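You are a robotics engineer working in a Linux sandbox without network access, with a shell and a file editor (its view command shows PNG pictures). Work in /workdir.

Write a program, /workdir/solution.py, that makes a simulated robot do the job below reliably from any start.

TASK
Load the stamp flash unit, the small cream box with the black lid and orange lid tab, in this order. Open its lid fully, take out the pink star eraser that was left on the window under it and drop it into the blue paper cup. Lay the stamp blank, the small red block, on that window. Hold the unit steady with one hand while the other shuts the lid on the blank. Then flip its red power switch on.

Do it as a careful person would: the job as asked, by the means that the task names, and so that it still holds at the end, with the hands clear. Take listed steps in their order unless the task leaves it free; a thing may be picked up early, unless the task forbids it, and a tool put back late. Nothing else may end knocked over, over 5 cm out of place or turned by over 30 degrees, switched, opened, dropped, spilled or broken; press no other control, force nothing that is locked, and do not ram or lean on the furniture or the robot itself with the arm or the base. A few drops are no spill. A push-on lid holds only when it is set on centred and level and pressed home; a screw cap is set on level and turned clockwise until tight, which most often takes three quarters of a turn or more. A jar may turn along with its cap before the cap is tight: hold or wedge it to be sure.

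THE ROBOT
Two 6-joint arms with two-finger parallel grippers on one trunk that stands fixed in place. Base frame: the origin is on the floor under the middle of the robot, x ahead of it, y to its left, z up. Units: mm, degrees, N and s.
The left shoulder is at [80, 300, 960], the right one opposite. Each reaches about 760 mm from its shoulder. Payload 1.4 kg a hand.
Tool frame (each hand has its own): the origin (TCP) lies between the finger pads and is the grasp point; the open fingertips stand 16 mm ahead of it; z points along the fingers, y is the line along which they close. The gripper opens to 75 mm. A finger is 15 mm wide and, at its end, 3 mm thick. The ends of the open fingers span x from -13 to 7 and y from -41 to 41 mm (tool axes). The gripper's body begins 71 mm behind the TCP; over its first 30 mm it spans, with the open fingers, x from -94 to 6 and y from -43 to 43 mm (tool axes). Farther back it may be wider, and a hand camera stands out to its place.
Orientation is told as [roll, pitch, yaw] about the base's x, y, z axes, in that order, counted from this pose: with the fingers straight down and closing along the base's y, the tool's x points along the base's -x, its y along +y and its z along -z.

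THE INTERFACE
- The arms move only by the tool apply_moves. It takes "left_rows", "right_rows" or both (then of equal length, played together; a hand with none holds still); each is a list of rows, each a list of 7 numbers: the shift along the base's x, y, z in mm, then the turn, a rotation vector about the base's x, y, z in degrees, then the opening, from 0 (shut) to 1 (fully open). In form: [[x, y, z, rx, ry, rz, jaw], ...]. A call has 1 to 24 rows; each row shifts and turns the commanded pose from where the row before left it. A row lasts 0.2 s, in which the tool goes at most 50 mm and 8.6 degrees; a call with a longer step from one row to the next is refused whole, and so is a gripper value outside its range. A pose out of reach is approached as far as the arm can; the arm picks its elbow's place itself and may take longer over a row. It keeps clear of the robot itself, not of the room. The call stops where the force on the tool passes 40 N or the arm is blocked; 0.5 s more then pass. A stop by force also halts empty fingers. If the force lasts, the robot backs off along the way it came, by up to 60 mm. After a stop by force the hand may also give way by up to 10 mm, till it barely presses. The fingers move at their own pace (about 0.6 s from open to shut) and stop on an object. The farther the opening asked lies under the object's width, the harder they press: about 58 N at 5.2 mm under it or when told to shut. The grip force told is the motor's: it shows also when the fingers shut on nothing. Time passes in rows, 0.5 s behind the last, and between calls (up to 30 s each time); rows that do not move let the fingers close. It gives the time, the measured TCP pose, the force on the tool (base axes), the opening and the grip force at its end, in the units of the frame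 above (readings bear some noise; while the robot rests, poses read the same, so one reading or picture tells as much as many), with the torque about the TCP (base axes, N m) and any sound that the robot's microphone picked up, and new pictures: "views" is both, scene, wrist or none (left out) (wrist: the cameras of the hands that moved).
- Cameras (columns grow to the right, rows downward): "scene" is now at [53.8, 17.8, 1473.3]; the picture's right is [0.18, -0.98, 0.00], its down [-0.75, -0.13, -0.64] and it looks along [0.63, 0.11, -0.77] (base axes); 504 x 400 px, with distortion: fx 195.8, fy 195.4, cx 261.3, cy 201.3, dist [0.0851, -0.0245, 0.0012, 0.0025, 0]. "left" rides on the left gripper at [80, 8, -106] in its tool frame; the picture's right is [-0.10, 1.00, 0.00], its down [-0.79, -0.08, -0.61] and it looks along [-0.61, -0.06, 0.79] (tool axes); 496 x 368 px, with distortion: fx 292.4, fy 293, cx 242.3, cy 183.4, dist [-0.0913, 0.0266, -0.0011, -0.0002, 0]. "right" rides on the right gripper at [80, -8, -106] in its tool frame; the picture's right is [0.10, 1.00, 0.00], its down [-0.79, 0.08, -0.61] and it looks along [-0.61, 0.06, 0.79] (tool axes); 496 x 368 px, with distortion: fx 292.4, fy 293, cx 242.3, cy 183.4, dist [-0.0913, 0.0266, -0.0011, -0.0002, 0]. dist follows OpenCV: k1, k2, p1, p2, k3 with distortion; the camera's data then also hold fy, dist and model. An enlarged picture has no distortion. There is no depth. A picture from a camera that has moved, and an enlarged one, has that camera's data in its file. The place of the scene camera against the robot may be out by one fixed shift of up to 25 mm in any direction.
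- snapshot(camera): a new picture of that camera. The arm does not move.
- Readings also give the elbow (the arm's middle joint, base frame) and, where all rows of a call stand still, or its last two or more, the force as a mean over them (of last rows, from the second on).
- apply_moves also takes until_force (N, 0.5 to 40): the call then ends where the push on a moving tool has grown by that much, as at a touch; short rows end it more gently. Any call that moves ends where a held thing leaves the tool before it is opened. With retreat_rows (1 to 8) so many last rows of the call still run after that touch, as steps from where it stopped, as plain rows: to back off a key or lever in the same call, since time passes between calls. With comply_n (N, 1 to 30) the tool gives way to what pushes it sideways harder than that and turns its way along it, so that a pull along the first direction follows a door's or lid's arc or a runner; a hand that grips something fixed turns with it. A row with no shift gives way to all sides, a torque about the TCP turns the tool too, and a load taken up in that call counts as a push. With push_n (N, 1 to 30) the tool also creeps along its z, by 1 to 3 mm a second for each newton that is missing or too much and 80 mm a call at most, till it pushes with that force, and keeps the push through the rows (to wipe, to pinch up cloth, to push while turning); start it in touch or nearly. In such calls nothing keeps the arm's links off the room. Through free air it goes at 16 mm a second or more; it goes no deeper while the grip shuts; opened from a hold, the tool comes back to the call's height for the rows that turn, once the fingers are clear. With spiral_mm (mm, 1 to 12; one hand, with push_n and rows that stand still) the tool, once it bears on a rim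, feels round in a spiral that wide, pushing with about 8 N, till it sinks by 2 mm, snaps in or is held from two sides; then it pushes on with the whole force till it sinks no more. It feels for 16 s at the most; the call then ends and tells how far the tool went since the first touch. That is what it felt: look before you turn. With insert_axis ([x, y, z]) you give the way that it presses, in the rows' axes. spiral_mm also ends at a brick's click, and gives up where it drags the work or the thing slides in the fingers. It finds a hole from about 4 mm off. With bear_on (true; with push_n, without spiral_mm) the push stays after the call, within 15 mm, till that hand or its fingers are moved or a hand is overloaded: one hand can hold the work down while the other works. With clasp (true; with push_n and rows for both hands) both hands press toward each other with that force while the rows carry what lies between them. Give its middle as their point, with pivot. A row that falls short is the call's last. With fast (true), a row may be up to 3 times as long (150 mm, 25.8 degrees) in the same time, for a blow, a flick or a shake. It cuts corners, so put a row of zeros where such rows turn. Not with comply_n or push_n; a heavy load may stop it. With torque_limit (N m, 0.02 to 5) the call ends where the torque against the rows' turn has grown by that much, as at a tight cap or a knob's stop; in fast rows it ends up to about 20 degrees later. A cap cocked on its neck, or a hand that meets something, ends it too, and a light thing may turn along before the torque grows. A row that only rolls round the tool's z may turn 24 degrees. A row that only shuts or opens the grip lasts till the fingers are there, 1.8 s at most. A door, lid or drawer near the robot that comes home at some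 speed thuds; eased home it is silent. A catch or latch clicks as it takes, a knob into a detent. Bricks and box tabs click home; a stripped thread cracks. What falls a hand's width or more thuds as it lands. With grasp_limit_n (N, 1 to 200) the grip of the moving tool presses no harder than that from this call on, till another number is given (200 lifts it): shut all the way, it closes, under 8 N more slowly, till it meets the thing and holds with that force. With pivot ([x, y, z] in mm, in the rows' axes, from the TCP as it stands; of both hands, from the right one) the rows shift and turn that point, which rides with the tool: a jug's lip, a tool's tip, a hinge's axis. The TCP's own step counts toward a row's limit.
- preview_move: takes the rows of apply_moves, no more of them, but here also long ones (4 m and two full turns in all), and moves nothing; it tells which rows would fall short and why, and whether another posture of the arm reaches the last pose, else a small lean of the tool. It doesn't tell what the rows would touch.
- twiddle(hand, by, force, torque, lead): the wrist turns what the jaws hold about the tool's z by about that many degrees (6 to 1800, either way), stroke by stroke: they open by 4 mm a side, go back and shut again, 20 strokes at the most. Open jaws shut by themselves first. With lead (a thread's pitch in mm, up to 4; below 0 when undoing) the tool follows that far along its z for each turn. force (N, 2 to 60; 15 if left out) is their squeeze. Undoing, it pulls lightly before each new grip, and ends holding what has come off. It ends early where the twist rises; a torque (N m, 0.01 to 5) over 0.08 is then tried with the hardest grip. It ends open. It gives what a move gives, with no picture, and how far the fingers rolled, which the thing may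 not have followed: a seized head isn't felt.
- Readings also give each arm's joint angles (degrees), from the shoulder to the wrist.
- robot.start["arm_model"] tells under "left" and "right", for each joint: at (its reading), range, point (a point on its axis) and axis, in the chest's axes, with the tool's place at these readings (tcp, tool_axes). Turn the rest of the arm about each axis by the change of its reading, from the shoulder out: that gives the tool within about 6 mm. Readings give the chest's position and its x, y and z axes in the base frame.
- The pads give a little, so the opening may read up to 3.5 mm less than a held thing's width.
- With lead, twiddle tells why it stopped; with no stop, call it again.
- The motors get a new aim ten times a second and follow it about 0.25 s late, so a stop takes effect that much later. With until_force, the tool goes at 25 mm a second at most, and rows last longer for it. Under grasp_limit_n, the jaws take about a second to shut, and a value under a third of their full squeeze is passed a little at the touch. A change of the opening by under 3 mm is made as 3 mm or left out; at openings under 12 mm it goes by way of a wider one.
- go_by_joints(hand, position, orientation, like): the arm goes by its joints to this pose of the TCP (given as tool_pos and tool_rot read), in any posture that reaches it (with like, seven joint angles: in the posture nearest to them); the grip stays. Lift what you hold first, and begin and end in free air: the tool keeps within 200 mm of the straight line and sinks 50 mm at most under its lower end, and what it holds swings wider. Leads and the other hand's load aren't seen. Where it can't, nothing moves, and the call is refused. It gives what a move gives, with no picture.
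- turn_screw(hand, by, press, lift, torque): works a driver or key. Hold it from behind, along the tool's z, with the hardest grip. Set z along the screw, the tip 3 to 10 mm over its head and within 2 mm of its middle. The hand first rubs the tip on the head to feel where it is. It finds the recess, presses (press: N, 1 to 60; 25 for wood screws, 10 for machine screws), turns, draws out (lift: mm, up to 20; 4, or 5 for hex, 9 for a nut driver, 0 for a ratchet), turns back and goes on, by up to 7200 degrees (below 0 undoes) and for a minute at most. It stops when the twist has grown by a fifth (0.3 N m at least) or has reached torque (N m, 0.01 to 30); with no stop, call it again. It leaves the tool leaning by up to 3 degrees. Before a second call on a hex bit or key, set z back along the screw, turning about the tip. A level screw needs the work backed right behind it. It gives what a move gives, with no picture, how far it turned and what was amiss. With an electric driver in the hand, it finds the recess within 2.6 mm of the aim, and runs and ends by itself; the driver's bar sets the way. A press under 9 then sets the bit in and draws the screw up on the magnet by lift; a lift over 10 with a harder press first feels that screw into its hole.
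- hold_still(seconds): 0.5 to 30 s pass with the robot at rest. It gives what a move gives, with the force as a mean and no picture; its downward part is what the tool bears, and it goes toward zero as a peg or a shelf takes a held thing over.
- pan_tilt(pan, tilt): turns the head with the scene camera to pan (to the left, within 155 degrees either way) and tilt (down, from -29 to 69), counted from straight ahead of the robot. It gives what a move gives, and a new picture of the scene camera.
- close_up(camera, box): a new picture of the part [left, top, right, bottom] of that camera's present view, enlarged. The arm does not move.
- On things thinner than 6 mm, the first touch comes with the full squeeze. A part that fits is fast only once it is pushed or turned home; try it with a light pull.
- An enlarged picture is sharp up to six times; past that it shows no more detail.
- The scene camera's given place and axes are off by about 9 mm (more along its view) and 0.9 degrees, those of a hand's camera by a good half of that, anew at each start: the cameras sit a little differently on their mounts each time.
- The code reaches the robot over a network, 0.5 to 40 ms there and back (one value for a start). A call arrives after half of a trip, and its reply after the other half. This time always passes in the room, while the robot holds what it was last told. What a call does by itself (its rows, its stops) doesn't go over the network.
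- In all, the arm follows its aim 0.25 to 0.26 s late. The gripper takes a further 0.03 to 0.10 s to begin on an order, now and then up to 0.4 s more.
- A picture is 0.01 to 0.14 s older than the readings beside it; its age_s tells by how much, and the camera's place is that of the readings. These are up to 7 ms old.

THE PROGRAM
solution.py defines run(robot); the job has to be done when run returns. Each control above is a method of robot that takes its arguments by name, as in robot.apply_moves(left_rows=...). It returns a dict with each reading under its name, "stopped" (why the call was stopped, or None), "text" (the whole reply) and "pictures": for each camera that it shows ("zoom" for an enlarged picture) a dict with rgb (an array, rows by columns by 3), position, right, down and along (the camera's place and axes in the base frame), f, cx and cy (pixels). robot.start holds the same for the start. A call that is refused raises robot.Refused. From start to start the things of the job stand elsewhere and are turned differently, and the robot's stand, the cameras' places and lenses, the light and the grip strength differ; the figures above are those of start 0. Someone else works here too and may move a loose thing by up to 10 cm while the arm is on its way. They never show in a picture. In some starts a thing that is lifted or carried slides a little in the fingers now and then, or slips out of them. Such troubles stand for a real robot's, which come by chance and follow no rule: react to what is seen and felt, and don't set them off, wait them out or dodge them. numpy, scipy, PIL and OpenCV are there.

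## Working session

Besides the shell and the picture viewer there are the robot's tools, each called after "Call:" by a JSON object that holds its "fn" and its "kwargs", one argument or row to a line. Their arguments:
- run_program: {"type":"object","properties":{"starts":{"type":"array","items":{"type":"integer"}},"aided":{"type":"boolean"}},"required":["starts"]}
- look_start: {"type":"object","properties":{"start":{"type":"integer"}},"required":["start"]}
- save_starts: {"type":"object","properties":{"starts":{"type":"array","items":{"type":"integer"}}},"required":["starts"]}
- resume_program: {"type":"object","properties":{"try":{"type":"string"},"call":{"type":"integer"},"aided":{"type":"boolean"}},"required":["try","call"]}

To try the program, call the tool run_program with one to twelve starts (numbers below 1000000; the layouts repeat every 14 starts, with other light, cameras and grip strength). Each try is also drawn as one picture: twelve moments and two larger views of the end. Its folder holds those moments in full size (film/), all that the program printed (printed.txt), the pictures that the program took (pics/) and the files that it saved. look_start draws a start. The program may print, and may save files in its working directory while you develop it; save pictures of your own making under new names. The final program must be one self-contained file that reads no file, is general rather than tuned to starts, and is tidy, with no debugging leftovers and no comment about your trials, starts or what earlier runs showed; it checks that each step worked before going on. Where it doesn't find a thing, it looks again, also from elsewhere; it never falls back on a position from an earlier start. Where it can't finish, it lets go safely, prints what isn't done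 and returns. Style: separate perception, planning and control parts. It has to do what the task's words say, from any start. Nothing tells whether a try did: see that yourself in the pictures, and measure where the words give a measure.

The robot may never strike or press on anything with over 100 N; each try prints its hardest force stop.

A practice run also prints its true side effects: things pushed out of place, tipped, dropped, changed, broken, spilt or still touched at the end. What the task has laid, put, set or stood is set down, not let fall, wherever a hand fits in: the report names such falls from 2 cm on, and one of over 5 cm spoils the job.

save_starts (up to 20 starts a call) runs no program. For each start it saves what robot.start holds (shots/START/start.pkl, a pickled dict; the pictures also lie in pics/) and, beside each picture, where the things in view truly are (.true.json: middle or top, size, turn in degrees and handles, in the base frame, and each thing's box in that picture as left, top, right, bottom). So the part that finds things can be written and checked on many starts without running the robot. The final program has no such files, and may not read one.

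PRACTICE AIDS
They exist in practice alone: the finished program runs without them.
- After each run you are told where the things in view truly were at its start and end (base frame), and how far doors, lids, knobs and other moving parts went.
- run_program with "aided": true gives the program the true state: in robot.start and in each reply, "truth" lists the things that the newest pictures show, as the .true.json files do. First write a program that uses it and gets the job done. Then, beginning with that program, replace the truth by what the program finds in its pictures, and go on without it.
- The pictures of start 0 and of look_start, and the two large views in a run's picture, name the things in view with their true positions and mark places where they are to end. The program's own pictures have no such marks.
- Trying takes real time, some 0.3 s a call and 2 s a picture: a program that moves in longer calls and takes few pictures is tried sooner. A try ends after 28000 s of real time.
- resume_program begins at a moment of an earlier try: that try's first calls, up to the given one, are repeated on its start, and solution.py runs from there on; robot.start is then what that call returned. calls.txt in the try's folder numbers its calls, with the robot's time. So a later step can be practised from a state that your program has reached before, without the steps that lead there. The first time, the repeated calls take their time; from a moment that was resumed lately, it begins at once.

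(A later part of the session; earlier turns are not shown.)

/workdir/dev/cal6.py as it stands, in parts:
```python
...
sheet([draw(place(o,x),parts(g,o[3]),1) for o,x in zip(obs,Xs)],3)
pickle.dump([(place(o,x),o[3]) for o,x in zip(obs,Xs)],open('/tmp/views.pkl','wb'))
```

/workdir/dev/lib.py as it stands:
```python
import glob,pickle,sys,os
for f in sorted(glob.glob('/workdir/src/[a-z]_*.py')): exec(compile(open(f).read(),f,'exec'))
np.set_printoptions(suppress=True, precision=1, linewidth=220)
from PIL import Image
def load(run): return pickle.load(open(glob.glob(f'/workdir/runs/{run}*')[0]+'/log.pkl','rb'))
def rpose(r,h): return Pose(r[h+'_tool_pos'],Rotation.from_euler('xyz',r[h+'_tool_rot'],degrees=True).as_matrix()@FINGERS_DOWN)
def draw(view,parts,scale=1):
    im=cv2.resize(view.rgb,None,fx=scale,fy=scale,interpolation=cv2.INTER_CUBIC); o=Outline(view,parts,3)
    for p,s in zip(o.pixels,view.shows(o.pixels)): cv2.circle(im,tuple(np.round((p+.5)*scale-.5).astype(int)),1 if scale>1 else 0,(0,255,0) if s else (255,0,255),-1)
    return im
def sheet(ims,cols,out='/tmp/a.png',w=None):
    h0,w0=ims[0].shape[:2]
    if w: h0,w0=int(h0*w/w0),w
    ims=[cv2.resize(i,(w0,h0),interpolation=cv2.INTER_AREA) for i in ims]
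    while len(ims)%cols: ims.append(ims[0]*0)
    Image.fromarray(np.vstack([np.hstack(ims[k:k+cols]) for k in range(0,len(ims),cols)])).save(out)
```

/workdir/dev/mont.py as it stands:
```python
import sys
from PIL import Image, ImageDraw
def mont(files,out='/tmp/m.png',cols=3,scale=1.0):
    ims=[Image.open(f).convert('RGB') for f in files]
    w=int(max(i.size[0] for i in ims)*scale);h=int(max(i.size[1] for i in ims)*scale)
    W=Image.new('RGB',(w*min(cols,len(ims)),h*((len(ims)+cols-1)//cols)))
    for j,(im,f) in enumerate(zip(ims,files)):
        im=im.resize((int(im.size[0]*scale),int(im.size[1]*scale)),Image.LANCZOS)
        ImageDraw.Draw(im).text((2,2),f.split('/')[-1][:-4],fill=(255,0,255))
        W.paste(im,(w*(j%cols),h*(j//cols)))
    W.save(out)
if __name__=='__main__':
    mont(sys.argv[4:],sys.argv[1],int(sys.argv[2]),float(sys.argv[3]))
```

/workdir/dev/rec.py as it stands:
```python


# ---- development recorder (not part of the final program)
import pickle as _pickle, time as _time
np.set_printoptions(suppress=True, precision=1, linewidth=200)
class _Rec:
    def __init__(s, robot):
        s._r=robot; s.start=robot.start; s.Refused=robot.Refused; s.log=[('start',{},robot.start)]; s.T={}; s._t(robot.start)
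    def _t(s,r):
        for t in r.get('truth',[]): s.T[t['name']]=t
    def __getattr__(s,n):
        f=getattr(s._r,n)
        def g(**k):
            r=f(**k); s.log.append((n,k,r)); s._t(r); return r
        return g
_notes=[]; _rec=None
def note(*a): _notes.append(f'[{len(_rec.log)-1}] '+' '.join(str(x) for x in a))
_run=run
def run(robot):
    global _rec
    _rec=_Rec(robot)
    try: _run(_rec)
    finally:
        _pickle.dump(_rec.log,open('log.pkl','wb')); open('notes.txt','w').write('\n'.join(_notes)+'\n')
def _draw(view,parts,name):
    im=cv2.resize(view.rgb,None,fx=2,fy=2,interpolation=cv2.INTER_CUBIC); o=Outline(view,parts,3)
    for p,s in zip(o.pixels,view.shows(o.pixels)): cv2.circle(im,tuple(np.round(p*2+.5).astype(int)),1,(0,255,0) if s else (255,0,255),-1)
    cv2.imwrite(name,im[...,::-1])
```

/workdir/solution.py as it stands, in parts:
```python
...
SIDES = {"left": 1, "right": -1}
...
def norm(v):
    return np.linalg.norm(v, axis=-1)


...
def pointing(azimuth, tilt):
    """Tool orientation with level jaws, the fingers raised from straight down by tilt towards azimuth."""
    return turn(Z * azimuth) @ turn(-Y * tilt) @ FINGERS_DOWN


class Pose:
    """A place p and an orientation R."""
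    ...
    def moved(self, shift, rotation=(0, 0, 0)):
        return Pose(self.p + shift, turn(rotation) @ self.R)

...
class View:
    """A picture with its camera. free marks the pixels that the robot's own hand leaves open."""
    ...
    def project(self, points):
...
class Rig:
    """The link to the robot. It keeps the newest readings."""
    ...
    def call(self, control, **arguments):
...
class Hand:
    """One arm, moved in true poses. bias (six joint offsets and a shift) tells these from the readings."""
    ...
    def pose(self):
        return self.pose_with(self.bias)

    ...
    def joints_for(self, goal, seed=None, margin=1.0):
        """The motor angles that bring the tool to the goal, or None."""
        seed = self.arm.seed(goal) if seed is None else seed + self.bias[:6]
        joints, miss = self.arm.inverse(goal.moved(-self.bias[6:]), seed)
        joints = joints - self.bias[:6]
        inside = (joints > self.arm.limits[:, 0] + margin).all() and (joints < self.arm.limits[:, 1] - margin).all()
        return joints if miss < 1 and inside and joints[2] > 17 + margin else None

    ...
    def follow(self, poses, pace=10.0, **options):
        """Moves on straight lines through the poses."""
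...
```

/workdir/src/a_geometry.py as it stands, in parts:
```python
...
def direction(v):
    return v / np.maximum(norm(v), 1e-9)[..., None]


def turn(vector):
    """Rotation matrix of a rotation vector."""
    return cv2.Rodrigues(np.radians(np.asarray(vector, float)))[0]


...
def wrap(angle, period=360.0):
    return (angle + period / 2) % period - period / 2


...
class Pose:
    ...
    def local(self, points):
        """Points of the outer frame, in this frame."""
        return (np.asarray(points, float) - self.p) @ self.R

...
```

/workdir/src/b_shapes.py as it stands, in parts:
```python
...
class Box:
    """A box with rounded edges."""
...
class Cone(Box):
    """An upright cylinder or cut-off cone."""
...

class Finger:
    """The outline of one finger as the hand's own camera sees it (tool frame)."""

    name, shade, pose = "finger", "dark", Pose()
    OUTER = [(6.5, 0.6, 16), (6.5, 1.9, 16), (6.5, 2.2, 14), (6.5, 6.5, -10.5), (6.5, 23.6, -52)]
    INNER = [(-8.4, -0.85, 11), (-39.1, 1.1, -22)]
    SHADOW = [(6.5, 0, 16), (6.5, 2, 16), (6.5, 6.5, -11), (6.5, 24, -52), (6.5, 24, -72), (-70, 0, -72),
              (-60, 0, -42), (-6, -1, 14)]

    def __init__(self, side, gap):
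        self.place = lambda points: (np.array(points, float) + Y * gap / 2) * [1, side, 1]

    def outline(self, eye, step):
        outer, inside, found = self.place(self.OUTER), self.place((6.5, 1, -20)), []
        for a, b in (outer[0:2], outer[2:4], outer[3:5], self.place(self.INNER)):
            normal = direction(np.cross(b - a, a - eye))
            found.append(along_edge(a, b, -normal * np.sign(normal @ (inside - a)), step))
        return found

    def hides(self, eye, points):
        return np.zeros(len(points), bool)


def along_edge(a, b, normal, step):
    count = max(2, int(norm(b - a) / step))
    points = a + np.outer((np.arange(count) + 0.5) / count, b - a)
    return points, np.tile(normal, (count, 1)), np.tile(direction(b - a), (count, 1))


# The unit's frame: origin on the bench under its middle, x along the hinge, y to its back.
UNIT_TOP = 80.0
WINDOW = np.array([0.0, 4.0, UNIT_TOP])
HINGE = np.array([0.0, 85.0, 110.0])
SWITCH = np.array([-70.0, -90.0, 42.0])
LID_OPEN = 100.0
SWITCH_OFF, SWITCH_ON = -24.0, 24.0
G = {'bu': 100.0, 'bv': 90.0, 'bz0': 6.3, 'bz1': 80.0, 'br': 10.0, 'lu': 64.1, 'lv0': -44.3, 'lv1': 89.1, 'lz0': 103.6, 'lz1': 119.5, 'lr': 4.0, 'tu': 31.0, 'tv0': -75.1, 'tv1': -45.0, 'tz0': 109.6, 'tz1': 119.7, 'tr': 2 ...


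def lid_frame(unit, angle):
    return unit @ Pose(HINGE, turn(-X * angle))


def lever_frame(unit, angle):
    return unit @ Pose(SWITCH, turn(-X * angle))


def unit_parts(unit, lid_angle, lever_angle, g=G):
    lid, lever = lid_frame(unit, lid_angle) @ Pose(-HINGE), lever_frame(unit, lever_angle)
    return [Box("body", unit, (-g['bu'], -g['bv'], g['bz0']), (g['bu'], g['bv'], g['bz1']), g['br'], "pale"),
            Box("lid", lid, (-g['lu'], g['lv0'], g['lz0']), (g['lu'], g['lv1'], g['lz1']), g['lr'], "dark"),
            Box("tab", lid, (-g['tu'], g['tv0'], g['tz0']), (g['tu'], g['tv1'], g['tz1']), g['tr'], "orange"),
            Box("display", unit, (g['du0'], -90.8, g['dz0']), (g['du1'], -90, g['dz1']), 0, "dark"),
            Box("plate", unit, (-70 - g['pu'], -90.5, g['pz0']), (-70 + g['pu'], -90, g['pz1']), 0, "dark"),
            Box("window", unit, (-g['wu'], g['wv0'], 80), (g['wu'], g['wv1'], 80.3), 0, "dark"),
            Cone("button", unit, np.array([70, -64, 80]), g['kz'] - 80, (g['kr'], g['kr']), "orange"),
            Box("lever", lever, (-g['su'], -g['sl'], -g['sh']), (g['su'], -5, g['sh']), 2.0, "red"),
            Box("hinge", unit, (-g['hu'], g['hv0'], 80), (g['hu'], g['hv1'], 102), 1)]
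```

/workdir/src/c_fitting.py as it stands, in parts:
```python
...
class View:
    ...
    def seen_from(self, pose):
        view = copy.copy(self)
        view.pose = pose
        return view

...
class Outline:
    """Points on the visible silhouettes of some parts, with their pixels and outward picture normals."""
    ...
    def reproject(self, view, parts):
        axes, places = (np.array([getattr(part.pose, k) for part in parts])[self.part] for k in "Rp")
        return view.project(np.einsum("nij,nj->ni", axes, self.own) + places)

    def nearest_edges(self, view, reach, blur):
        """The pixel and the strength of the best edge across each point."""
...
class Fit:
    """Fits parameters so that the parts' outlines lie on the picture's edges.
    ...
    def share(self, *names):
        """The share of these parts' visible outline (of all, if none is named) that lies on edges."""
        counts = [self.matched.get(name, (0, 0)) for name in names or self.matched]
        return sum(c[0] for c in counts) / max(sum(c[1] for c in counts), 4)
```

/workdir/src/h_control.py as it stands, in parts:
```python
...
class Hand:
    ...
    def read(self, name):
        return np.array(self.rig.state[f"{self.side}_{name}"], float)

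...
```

View /tmp/a.png

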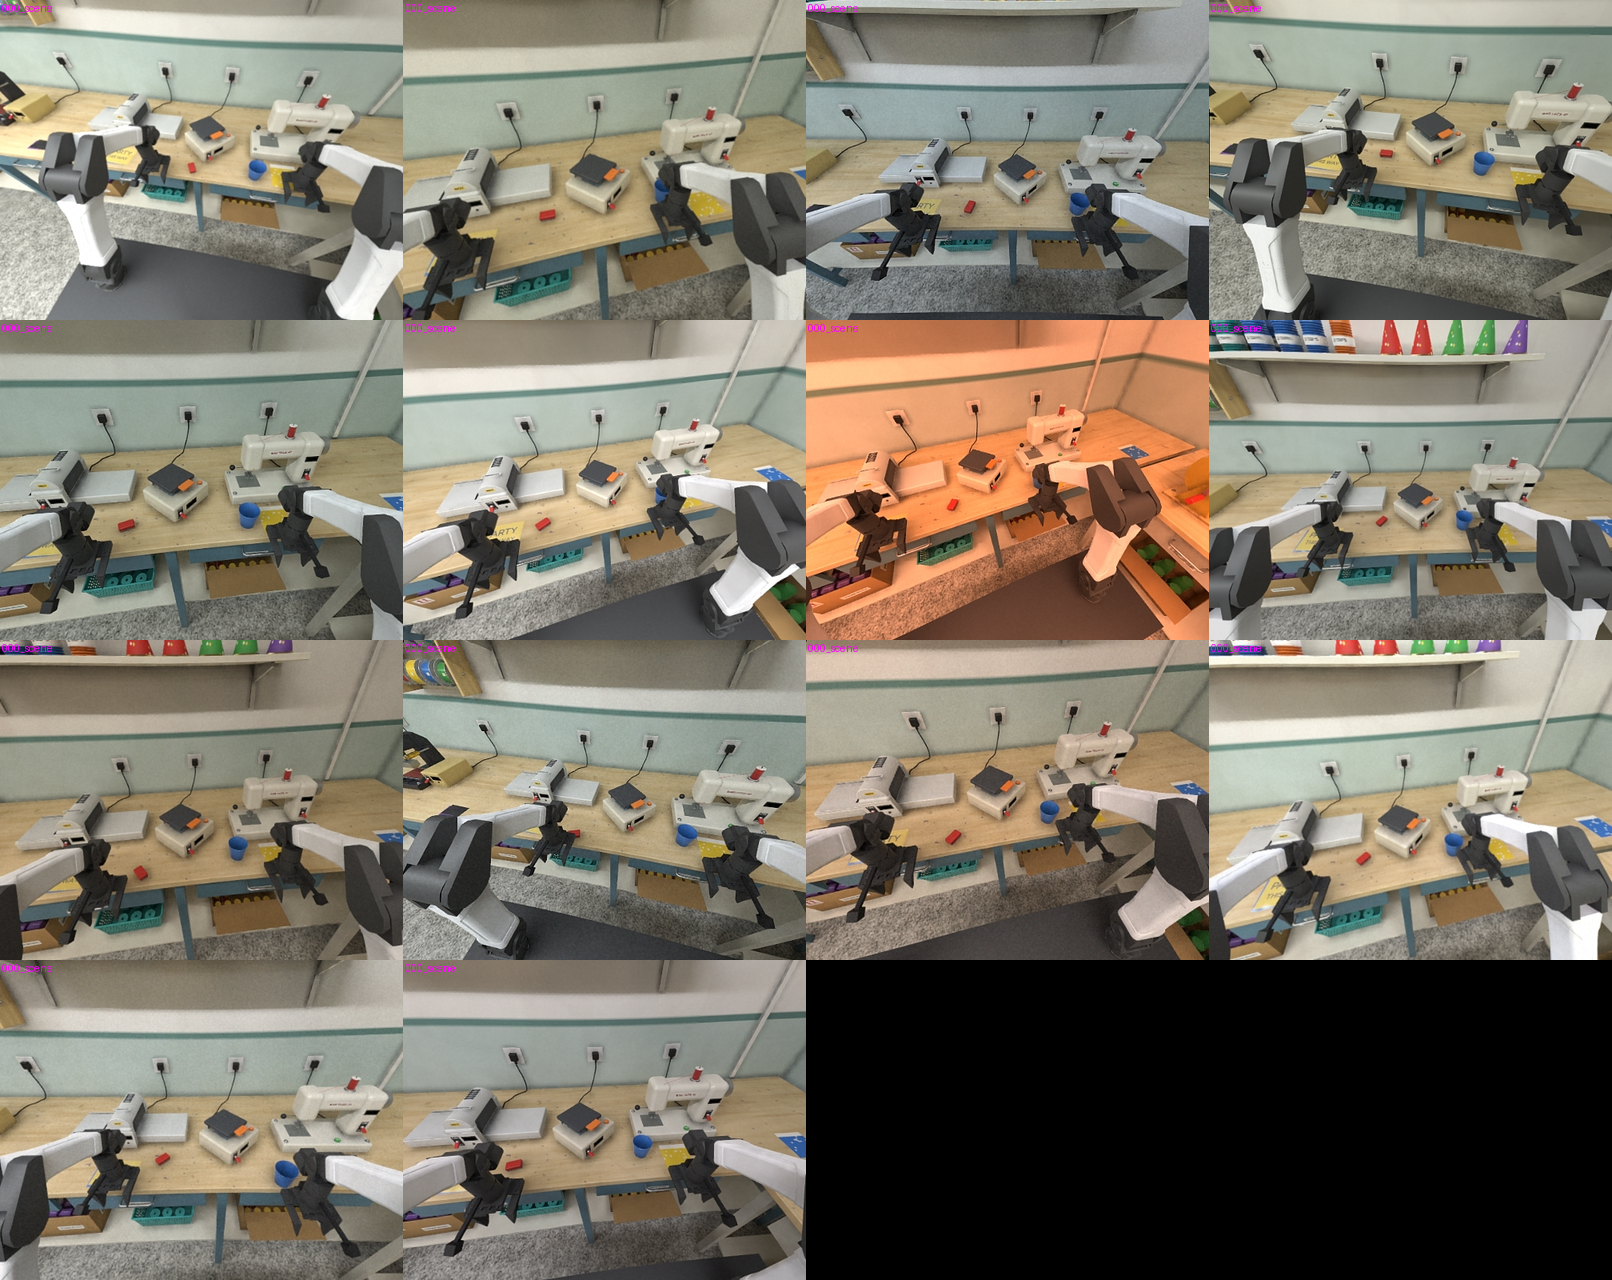

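```bash
cd /workdir/dev; cat > e4.py <<'EOF'


def run(robot):
    rig=Rig(robot); L,Rh=Hand(rig,'left'),Hand(rig,'right'); T=robot.T
    for h in (L,Rh):
        s=SIDES[h.side]; h.follow([h.pose.moved(Z*85)],30)
        g=Pose((360,s*400,1080),pointing(s*18,45)); h.run([h.joints_for(g)],35)
    scene=View(rig.call('pan_tilt',pan=0.,tilt=45.)['pictures']['scene'])
    def zoom(P,half):
        P=np.array(P,float); u,v=scene.project(P); h=max(half*scene.focal[0]/norm(P-scene.pose.p),20)
        rig.call('close_up',camera='scene',box=[int(u-h),int(v-h*.8),int(u+h),int(v+h*.8)])
    zoom(T['stamp flash unit']['centre'],220); zoom(T['stamp blank']['centre'],100); zoom(T['treat cup']['centre'],130)
    note(T['stamp flash unit'],T['stamp blank'],T['treat cup'])
EOF
cat ../src/{a_*,b_*,c_*,f_*,h_*}.py e4.py rec.py > ../solution.py
```

```text
(no output)
```

Call:
{"fn": "run_program", "kwargs": {
  "starts": [6,2,11],
  "aided": true
}}

```text
start 6: the program ran to its end; ended at 10 s after 8 calls; force stops 0; side effects: none; picture: runs/007_start6/film.png
truly, at the start (base frame, mm): flash unit lid middle [683.0, -87.0, 991.0], turned to -0.0 degrees (shut 0.0, open 100.0); treat cup middle [510.0, -348.0, 915.0], turned 73.0 degrees; stamp blank middle [534.0, 76.0, 891.0], turned -30.0 degrees; stamp flash unit middle [670.0, -100.0, 931.0], turned -45.0 degrees; stamp flash unit power switch middle [547.0, -124.0, 916.0], turned to -0.0 degrees (shut 0.0, open 48.0); sign pouch middle [520.0, 350.0, 881.0], turned -91.0 degrees; sign pouch middle [524.0, 344.0, 882.0], turned -93.0 degrees; mini notebook drawer middle [631.0, 268.0, 759.0], slid to 0.0 (shut 0.0, open 315.0); bunting flag middle [525.0, -470.0, 880.0], its own corners [[460.0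, -415.0, 880.0], [460.0, -525.0, 880.0], [590.0, -525.0, 880.0], [590.0, -415.0, 880.0]], 100% lying open; heat bench ribbon spool drawer middle [631.0, -398.0, 759.0], slid to 0.0 (shut 0.0, open 315.0); laminator middle [760.0, 340.0, 960.0], turned -90.0 degrees; stamp flash unit flash button middle [674.0, -195.0, 964.0], slid to -0.0 (shut 0.0, open 3.0); presser foot middle [710.0, -376.0, 995.0], slid to 30.0 (shut 0.0, open 30.0)
truly, at the end (base frame, mm): flash unit lid middle [683.0, -87.0, 991.0], turned to -0.0 degrees (shut 0.0, open 100.0); star eraser middle [670.0, -98.0, 967.0], turned -90.0 degrees; treat cup middle [510.0, -348.0, 915.0], turned 73.0 degrees; stamp blank middle [534.0, 76.0, 891.0], turned -30.0 degrees; stamp flash unit middle [670.0, -100.0, 931.0], turned -45.0 degrees; stamp flash unit power switch middle [547.0, -124.0, 916.0], turned to -0.0 degrees (shut 0.0, open 48.0); sign pouch middle [520.0, 350.0, 881.0], turned -91.0 degrees; sign pouch middle [524.0, 344.0, 882.0], turned -93.0 degrees; bunting flag middle [525.0, -470.0, 880.0], its own corners [[460.0, -415.0, 880.0], [460.0, -525.0, 880.0], [590.0, -525.0, 880.0], [590.0, -415.0, 880.0]], 100% lying open; laminator power switch middle [630.0, 375.0, 934.0], turned to -0.0 degrees (shut 0.0, open 48.0); bar tack machine sew button middle [632.0, -540.0, 934.0], slid to -0.0 (shut 0.0, open 3.0); tacker needle bar middle [700.0, -405.0, 1026.0], slid to -0.0 (shut 0.0, open 40.0); presser foot middle [710.0, -376.0, 995.0], slid to 30.0 (shut 0.0, open 30.0); bar tack machine power switch middle [637.0, -620.0, 984.0], turned to -0.0 degrees (shut 0.0, open 48.0); thread reel middle [700.0, -540.0, 1154.0], turned -90.0 degrees; stamp flash unit flash button middle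 [674.0, -195.0, 964.0], slid to -0.0 (shut 0.0, open 3.0)
truly, parts that move: flash unit lid turns from 0 (shut) to 100 (open) degrees: -0 at the start, -0 to -0 on the way, -0 at the end; stamp flash unit power switch turns from 0 (shut) to 48 (open) degrees: -0 at the start, -0 to -0 on the way, -0 at the end; mini notebook drawer slides from 0 (shut) to 315 (open) mm: 0 at the start, 0 to 0 on the way, 0 at the end; heat bench ribbon spool drawer slides from 0 (shut) to 315 (open) mm: 0 at the start, 0 to 0 on the way, 0 at the end; stamp flash unit flash button slides from 0 (shut) to 3 (open) mm: -0 at the start, -0 to -0 on the way, -0 at the end; presser foot slides from 0 (shut) to 30 (open) mm: 30 at the start, 30 to 30 on the way, 30 at the end; bar tack machine power switch turns from 0 (shut) to 48 (open) degrees: -0 at the start, -0 to -0 on the way, -0 at the end; tacker handwheel turns from 0 (shut) to 360 (open) degrees: 0 at the start, 0 to 0 on the way, 0 at the end

start 2: the program ran to its end; ended at 10 s after 8 calls; force stops 0; side effects: none; picture: runs/007_start2/film.png
truly, at the start (base frame, mm): flash unit lid middle [633.0, -37.0, 991.0], turned to -0.0 degrees (shut 0.0, open 100.0); treat cup middle [476.0, -292.0, 915.0], turned -103.0 degrees; stamp blank middle [477.0, 172.0, 891.0], turned -12.0 degrees; stamp flash unit middle [620.0, -50.0, 931.0], turned -45.0 degrees; stamp flash unit power switch middle [497.0, -74.0, 916.0], turned to -0.0 degrees (shut 0.0, open 48.0); sign pouch middle [470.0, 400.0, 881.0], turned -91.0 degrees; sign pouch middle [474.0, 394.0, 882.0], turned -93.0 degrees; bunting flag middle [475.0, -420.0, 880.0], its own corners [[410.0, -365.0, 880.0], [410.0, -475.0, 880.0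], [540.0, -475.0, 880.0], [540.0, -365.0, 880.0]], 100% lying open; mini notebook drawer middle [581.0, 318.0, 759.0], slid to 0.0 (shut 0.0, open 315.0); heat bench ribbon spool drawer middle [581.0, -348.0, 759.0], slid to 0.0 (shut 0.0, open 315.0); laminator power switch middle [580.0, 425.0, 934.0], turned to -0.0 degrees (shut 0.0, open 48.0); bar tack machine sew button middle [582.0, -490.0, 934.0], slid to -0.0 (shut 0.0, open 3.0); stamp flash unit flash button middle [624.0, -145.0, 964.0], slid to -0.0 (shut 0.0, open 3.0); presser foot middle [660.0, -326.0, 995.0], slid to 30.0 (shut 0.0, open 30.0); bar tack machine power switch middle [587.0, -570.0, 984.0], turned to -0.0 degrees (shut 0.0, open 48.0); laminator middle [710.0, 390.0, 960.0], turned -90.0 degrees
truly, at the end (base frame, mm): flash unit lid middle [633.0, -37.0, 991.0], turned to -0.0 degrees (shut 0.0, open 100.0); treat cup middle [476.0, -292.0, 915.0], turned -103.0 degrees; stamp blank middle [477.0, 172.0, 891.0], turned -12.0 degrees; stamp flash unit middle [620.0, -50.0, 931.0], turned -45.0 degrees; stamp flash unit power switch middle [497.0, -74.0, 916.0], turned to -0.0 degrees (shut 0.0, open 48.0); bunting flag middle [475.0, -420.0, 880.0], its own corners [[410.0, -365.0, 880.0], [410.0, -475.0, 880.0], [540.0, -475.0, 880.0], [540.0, -365.0, 880.0]], 100% lying open; sign pouch middle [470.0, 400.0, 881.0], turned -91.0 degrees; sign pouch middle [474.0, 394.0, 882.0], turned -93.0 degrees; laminator power switch middle [580.0, 425.0, 934.0], turned to -0.0 degrees (shut 0.0, open 48.0); bar tack machine sew button middle [582.0, -490.0, 934.0], slid to -0.0 (shut 0.0, open 3.0); bar tack machine power switch middle [587.0, -570.0, 984.0], turned to -0.0 degrees (shut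 0.0, open 48.0); thread reel middle [650.0, -490.0, 1154.0], turned -90.0 degrees; presser foot middle [660.0, -326.0, 995.0], slid to 30.0 (shut 0.0, open 30.0); tacker handwheel middle [650.0, -623.0, 1085.0], turned to 0.0 degrees (shut 0.0, open 360.0); laminator middle [710.0, 390.0, 960.0], turned -90.0 degrees; stamp flash unit flash button middle [624.0, -145.0, 964.0], slid to -0.0 (shut 0.0, open 3.0)
truly, parts that move: flash unit lid turns from 0 (shut) to 100 (open) degrees: -0 at the start, -0 to -0 on the way, -0 at the end; stamp flash unit power switch turns from 0 (shut) to 48 (open) degrees: -0 at the start, -0 to -0 on the way, -0 at the end; mini notebook drawer slides from 0 (shut) to 315 (open) mm: 0 at the start, 0 to 0 on the way, 0 at the end; heat bench ribbon spool drawer slides from 0 (shut) to 315 (open) mm: 0 at the start, 0 to 0 on the way, 0 at the end; laminator power switch turns from 0 (shut) to 48 (open) degrees: -0 at the start, -0 to -0 on the way, -0 at the end; bar tack machine sew button slides from 0 (shut) to 3 (open) mm: -0 at the start, -0 to -0 on the way, -0 at the end; stamp flash unit flash button slides from 0 (shut) to 3 (open) mm: -0 at the start, -0 to -0 on the way, -0 at the end; presser foot slides from 0 (shut) to 30 (open) mm: 30 at the start, 30 to 30 on the way, 30 at the end

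start 11: the program ran to its end; ended at 10 s after 8 calls; force stops 0; side effects: none; picture: runs/007_start11/film.png
truly, at the start (base frame, mm): flash unit lid middle [683.0, -37.0, 991.0], turned to -0.0 degrees (shut 0.0, open 100.0); treat cup middle [542.0, -242.0, 915.0], turned 2.0 degrees; stamp blank middle [579.0, 131.0, 891.0], turned -49.0 degrees; stamp flash unit middle [670.0, -50.0, 931.0], turned -45.0 degrees; stamp flash unit power switch middle [547.0, -74.0, 916.0], turned to -0.0 degrees (shut 0.0, open 48.0); sign pouch middle [524.0, 394.0, 882.0], turned -93.0 degrees; sign pouch middle [520.0, 400.0, 881.0], turned -91.0 degrees; bunting flag middle [525.0, -420.0, 880.0], its own corners [[460.0, -365.0, 880.0], [460.0, -475.0, 880.0], [590.0, -475.0, 880.0], [590.0, -365.0, 880.0]], 100% lying open; mini notebook drawer middle [631.0, 318.0, 759.0], slid to 0.0 (shut 0.0, open 315.0); heat bench ribbon spool drawer middle [631.0, -348.0, 759.0], slid to 0.0 (shut 0.0, open 315.0); stamp flash unit flash button middle [674.0, -145.0, 964.0], slid to -0.0 (shut 0.0, open 3.0); presser foot middle [710.0, -326.0, 995.0], slid to 30.0 (shut 0.0, open 30.0); bar tack machine power switch middle [637.0, -570.0, 984.0], turned to -0.0 degrees (shut 0.0, open 48.0); laminator middle [760.0, 390.0, 960.0], turned -90.0 degrees; thread reel middle [700.0, -490.0, 1154.0], turned -90.0 degrees
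truly, at the end (base frame, mm): flash unit lid middle [683.0, -37.0, 991.0], turned to -0.0 degrees (shut 0.0, open 100.0); treat cup middle [542.0, -242.0, 915.0], turned 2.0 degrees; stamp blank middle [579.0, 131.0, 891.0], turned -49.0 degrees; stamp flash unit middle [670.0, -50.0, 931.0], turned -45.0 degrees; stamp flash unit power switch middle [547.0, -74.0, 916.0], turned to -0.0 degrees (shut 0.0, open 48.0); sign pouch middle [520.0, 400.0, 881.0], turned -91.0 degrees; sign pouch middle [524.0, 394.0, 882.0], turned -93.0 degrees; bunting flag middle [525.0, -420.0, 880.0], its own corners [[460.0, -365.0, 880.0], [460.0, -475.0, 880.0], [590.0, -475.0, 880.0], [590.0, -365.0, 880.0]], 100% lying open; laminator power switch middle [630.0, 425.0, 934.0], turned to -0.0 degrees (shut 0.0, open 48.0); bar tack machine sew button middle [632.0, -490.0, 934.0], slid to -0.0 (shut 0.0, open 3.0); bar tack machine power switch middle [637.0, -570.0, 984.0], turned to -0.0 degrees (shut 0.0, open 48.0); thread reel middle [700.0, -490.0, 1154.0], turned -90.0 degrees; presser foot middle [710.0, -326.0, 995.0], slid to 30.0 (shut 0.0, open 30.0); tacker handwheel middle [700.0, -623.0, 1085.0], turned to 0.0 degrees (shut 0.0, open 360.0); stamp flash unit flash button middle [674.0, -145.0, 964.0], slid to -0.0 (shut 0.0, open 3.0); heat bench ribbon spool drawer middle [631.0, -348.0, 759.0], slid to 0.0 (shut 0.0, open 315.0)
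truly, parts that move: flash unit lid turns from 0 (shut) to 100 (open) degrees: -0 at the start, -0 to -0 on the way, -0 at the end; stamp flash unit power switch turns from 0 (shut) to 48 (open) degrees: -0 at the start, -0 to -0 on the way, -0 at the end; mini notebook drawer slides from 0 (shut) to 315 (open) mm: 0 at the start, 0 to 0 on the way, 0 at the end; heat bench ribbon spool drawer slides from 0 (shut) to 315 (open) mm: 0 at the start, 0 to 0 on the way, 0 at the end; stamp flash unit flash button slides from 0 (shut) to 3 (open) mm: -0 at the start, -0 to -0 on the way, -0 at the end; presser foot slides from 0 (shut) to 30 (open) mm: 30 at the start, 30 to 30 on the way, 30 at the end; bar tack machine power switch turns from 0 (shut) to 48 (open) degrees: -0 at the start, -0 to -0 on the way, -0 at the end; tacker handwheel turns from 0 (shut) to 360 (open) degrees: 0 at the start, 0 to 0 on the way, 0 at the end
```

```bash
cd /workdir; python3 dev/mont.py /tmp/a.png 4 0.8 $(for s in 6 2 11; do ls runs/007_start$s/pics/*.png | grep -v '000_'; done); cat runs/007_start6/pics/*zoom.json | head -c 900
```

```text
{"position": [62.0, -0.1, 1482.4], "right": [-0.001, -1.0, 0.0], "down": [-0.7071, 0.0007, -0.7071], "along": [0.7071, -0.0007, -0.7071], "f": 936.5, "cx": 142.4, "cy": 246.0, "age_s": 0.026}{"position": [62.0, -0.1, 1482.4], "right": [-0.001, -1.0, 0.0], "down": [-0.7071, 0.0007, -0.7071], "along": [0.7071, -0.0007, -0.7071], "f": 1872.9, "cx": 443.3, "cy": -6.9, "age_s": 0.023}{"position": [62.0, -0.1, 1482.4], "right": [-0.001, -1.0, 0.0], "down": [-0.7071, 0.0007, -0.7071], "along": [0.7071, -0.0007, -0.7071], "f": 1557.8, "cx": -494.6, "cy": 18.1, "age_s": 0.019}
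```

View /tmp/a.png

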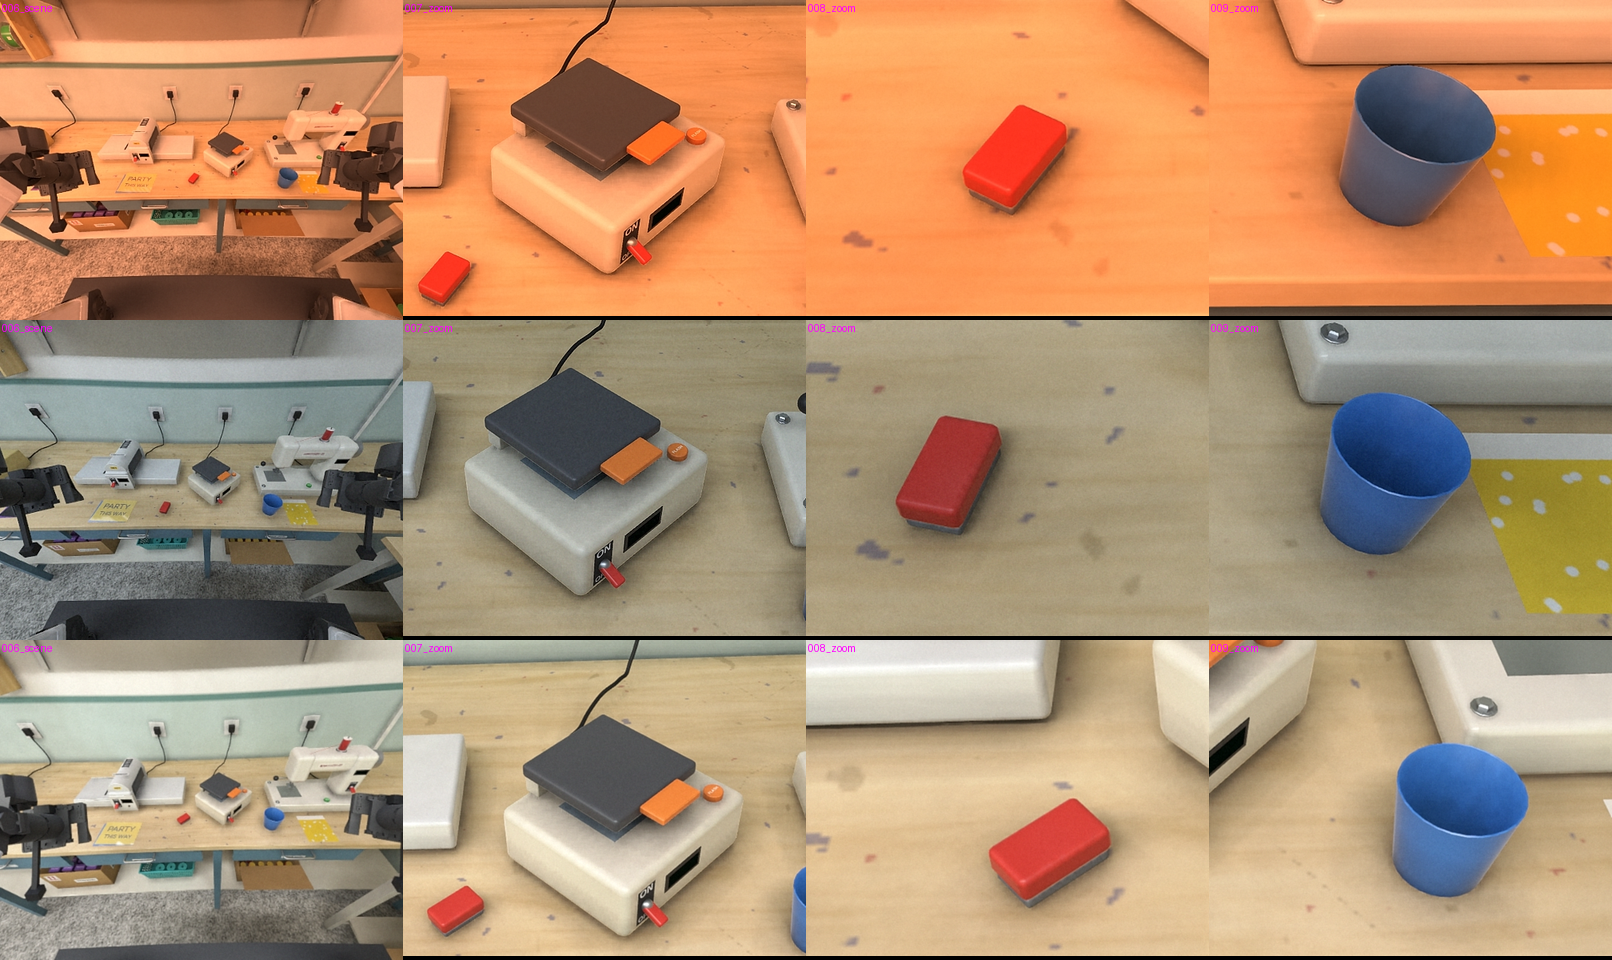

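```bash
cd /workdir; python3 - <<'EOF'
s=open('src/b_shapes.py').read()
s=s[:s.index("# The unit's frame")]
star='''class Star(Box):
    """A flat five-pointed star with one point along its x."""

    def __init__(self, name, frame, outer, inner, height, shade):
        super().__init__(name, frame, (-outer, -outer, 0), (outer, outer, height), 0.0, shade)
        angles = np.radians(np.arange(10) * 36)
        self.corners = np.c_[np.cos(angles), np.sin(angles), 0 * angles] * np.tile([outer, inner], 5)[:, None]

    def covers(self, own):
        """Whether points of its own frame lie in the star."""
        radius, angle = norm(own[..., :2]), np.abs(wrap(np.arctan2(own[..., 1], own[..., 0]), 0.4 * np.pi))
        outward = np.cross(self.corners[1] - self.corners[0], Z)
        within = radius * (np.cos(angle) * outward[0] + np.sin(angle) * outward[1]) < self.corners[0] @ outward
        return within & (np.abs(own[..., 2]) < self.half[2])

    def outline(self, eye, step):
        up, edges = Z * self.half[2], []
        for a, b in zip(self.corners, np.roll(self.corners, -1, 0)):
            edges += [(a + up, b + up), (a - up, b - up)]
        found = []
        for a, b in edges + [(corner - up, corner + up) for corner in self.corners[::2]]:
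            across = direction(np.cross(b - a, a - eye))
            points, normals, tangents = along_edge(a, b, across, step / 2)
            sights = points[:, None] + direction(points - eye)[:, None] * np.arange(-36, 36, 0.7)[:, None]
            ahead, behind = (self.covers(sights + side * across).any(1) for side in (1, -1))
            on = ahead != behind
            found.append((points[on], (normals * np.where(behind, 1, -1)[:, None])[on], tangents[on]))
        return found

    def hides(self, eye, points):
        own = self.pose.local(points)
        sights = own[:, None] + direction(self.pose.local(eye) - own)[:, None] * np.arange(1, 160, 2.5)[:, None]
        return self.covers(sights).any(1)


'''
s=s.replace("class Finger:",star+"class Finger:")
s+='''# The unit's frame: origin on the bench under its middle, x along the hinge, y to its back.
UNIT_TOP = 80.0
WINDOW = np.array([0.0, 5.0, UNIT_TOP])
WINDOW_HALF = np.array([54.8, 39.7])
TAB = np.array([0.0, -59.0, 120.0])
HINGE = np.array([0.0, 85.0, 110.0])
SWITCH = np.array([-70.0, -90.0, 42.0])
LID_HALF_WIDTH, LID_THICKNESS, LID_OPEN = 64.2, 16.0, 100.0
LEVER_OFF, LEVER_ON = -24.0, 24.0
CUP_RADIUS, CUP_HEIGHT = 37.0, 70.0


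def lid_frame(unit, angle):
    return unit @ Pose(HINGE, turn(-X * angle))


def lever_frame(unit, angle):
    return unit @ Pose(SWITCH, turn(-X * angle))


def unit_parts(unit, lid_angle, lever_angle):
    lid, lever = lid_frame(unit, lid_angle), lever_frame(unit, lever_angle)
    return [Box("body", unit, (-100, -90, 5.5), (100, 90, UNIT_TOP), 10, "pale"),
            Box("lid", lid, (-LID_HALF_WIDTH, -129.5, -6.6), (LID_HALF_WIDTH, 4, 9.5), 4, "dark"),
            Box("tab", lid, (-28.6, -159, -1), (28.6, -130, 10.5), 2, "orange"),
            Box("hinge", unit, (-60, 75, UNIT_TOP), (60, 91, 100), 1),
            Box("window", unit, WINDOW - [*WINDOW_HALF, 0], WINDOW + [*WINDOW_HALF, 0.3], 0, "dark"),
            Cone("button", unit, np.array([70, -64, UNIT_TOP]), 7.2, (10.3, 10.3), "orange"),
            Box("display", unit, (-38.6, -90.8, 33.3), (18.2, -90, 57.7), 0, "dark"),
            Box("plate", unit, (-82.5, -90.5, 17.5), (-57.5, -90, 66.8), 0, "dark"),
            Box("lever", lever, (-7, -27, -2.7), (7, -5, 2.7), 2, "red")]


def blank_parts(frame):
    return [Box("blank", frame, (-27, -16, 7), (27, 16, 23), 3, "red"),
            Box("blank foot", frame, (-25, -14.5, 0), (25, 14.5, 8), 1.5, "dark")]


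def eraser_parts(frame):
    return [Star("eraser", frame, 18.7, 8.6, 13.5, "pink")]


def cup_parts(frame):
    return [Cone("cup", frame, np.zeros(3), CUP_HEIGHT, (29, CUP_RADIUS), "blue")]


def blinds(parts):
    """The same parts, only hiding what lies behind them."""
    parts = [copy.copy(part) for part in parts]
    for part in parts:
        part.shade = None
    return parts
'''
open('src/b_shapes.py','w').write(s)
EOF
cd dev; cat > cal7.py <<'EOF'
from lib import *
from scipy.optimize import least_squares
obs=[]; ims=[]
for s in (6,2,11):
    log=load(f'007_start{s}'); T={}
    for n,k,r in log:
        for t in r.get('truth',[]): T[t['name']]=t
    zs=[View(r['pictures']['zoom']) for n,k,r in log if n=='close_up']
    c=T['stamp flash unit']['centre']; unit=Pose((c[0],c[1],880),turn(Z*-45)); P=unit_parts(unit,0,-24)
    t0=__import__('time').time()
    f=Fit(lambda x:(zs[0].seen_from(zs[0].pose.moved(x[:3],x[3:])),P),[15,15,15,1,1,1],80,3.); print(s,f.x,f.share(),__import__('time').time()-t0)
    zs=[z.seen_from(z.pose.moved(f.x[:3],f.x[3:])) for z in zs]
    b=T['stamp blank']; B=Pose((*b['centre'][:2],880),turn(Z*b['yaw'])); C=Pose((*T['treat cup']['centre'][:2],880))
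    mk=lambda x:[Box("blank", B.moved((x[0],x[1],0),Z*x[2]), (-27-x[3], -16-x[4], 7+x[5]), (27+x[3], 16+x[4], 23), 3+x[8], "red"),Box("blank foot", B.moved((x[0],x[1],0),Z*x[2]), (-25-x[6], -14.5-x[7], 0), (25+x[6], 14.5+x[7], 8), 1.5, "dark")]
    def fitdims(v,mk,n):
        x=np.zeros(n)
        for reach in (14,8,5,4):
            P0=mk(x); ol=Outline(v,P0,1.5); tg,st=ol.nearest_edges(v,reach,1.)
            def res(y):
                P1=mk(y); o2=copy.copy(ol); o2.own=ol.own*np.array([a.half/b.half for a,b in zip(P1,P0)])[ol.part]
                if isinstance(P0[0],Cone): o2.own=ol.own*np.where(ol.own[:,2:]>30,P1[0].radii[1]/P0[0].radii[1],P1[0].radii[0]/P0[0].radii[0])*[1,1,0]+ol.own*[0,0,1]
                return np.r_[((o2.reproject(v,P1)-tg)*ol.normals).sum(1)*(st>.04),y/3]
            x=least_squares(res,x,loss='cauchy',f_scale=reach/4).x
        ims.append(draw(v,mk(x))); return x
    print(' blank',fitdims(zs[1],mk,9))
    print(' cup',fitdims(zs[2],lambda x:[Cone("cup", C.moved((x[0],x[1],0)), np.zeros(3), 70, (29+x[2], 37+x[3]), "blue")],4))
V=pickle.load(open('/tmp/views.pkl','rb'))
for k in (6,3,8):
    v=V[k][0]; unit=Pose((670,100,880),turn(Z*-45)); E=Pose((671.6,102.2,960),turn(Z*36))
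    t0=__import__('time').time()
    f=Fit(lambda x:(v,eraser_parts(E.moved((x[0],x[1],0),Z*x[2]))),[5,5,10],20); print(f.x,f.share(),f.matched,__import__('time').time()-t0)
    ims.append(draw(v,eraser_parts(E.moved((f.x[0],f.x[1],0),Z*f.x[2]))+unit_parts(unit,100,-24)))
sheet(ims,3)
EOF
python3 cal7.py
```

```text
6 [-21.4  -5.5   6.4   0.6  -0.8   0.1] 0.9206642066420664 0.3193178176879883
 blank [-0.1 -0.6 -0.2 -0.8 -0.7  0.5 -1.2 -0.8  0. ]
 cup [ 0.9  0.1 -0.9  0.4]
2 [  5.5 -22.5 -15.7  -0.4  -0.2   0.1] 0.9593345656192237 0.2843656539916992
 blank [ 0.  -0.9 -0.2 -0.8 -0.7  0.5 -4.  -0.7  0. ]
 cup [ 0.5 -0.1 -1.1  0.6]
11 [ 7.5 11.4  3.4  1.4 -1.1 -0.7] 0.9149722735674677 0.304872989654541
 blank [-0.1 -0.6 -0.4 -0.7 -0.9  0.6 -0.5 -0.6  0. ]
 cup [ 0.8  0.1 -0.9  0.3]
[0.9 0.2 0.5] 0.8939393939393939 {np.str_('eraser'): (np.int64(59), np.int64(66))} 0.1676619052886963
[ 1.3 -0.5 -0.2] 0.9682539682539683 {np.str_('eraser'): (np.int64(61), np.int64(63))} 0.16046905517578125
[ 2.6  1.3 -0.1] 1.0 {np.str_('eraser'): (np.int64(59), np.int64(59))} 0.16190528869628906
```

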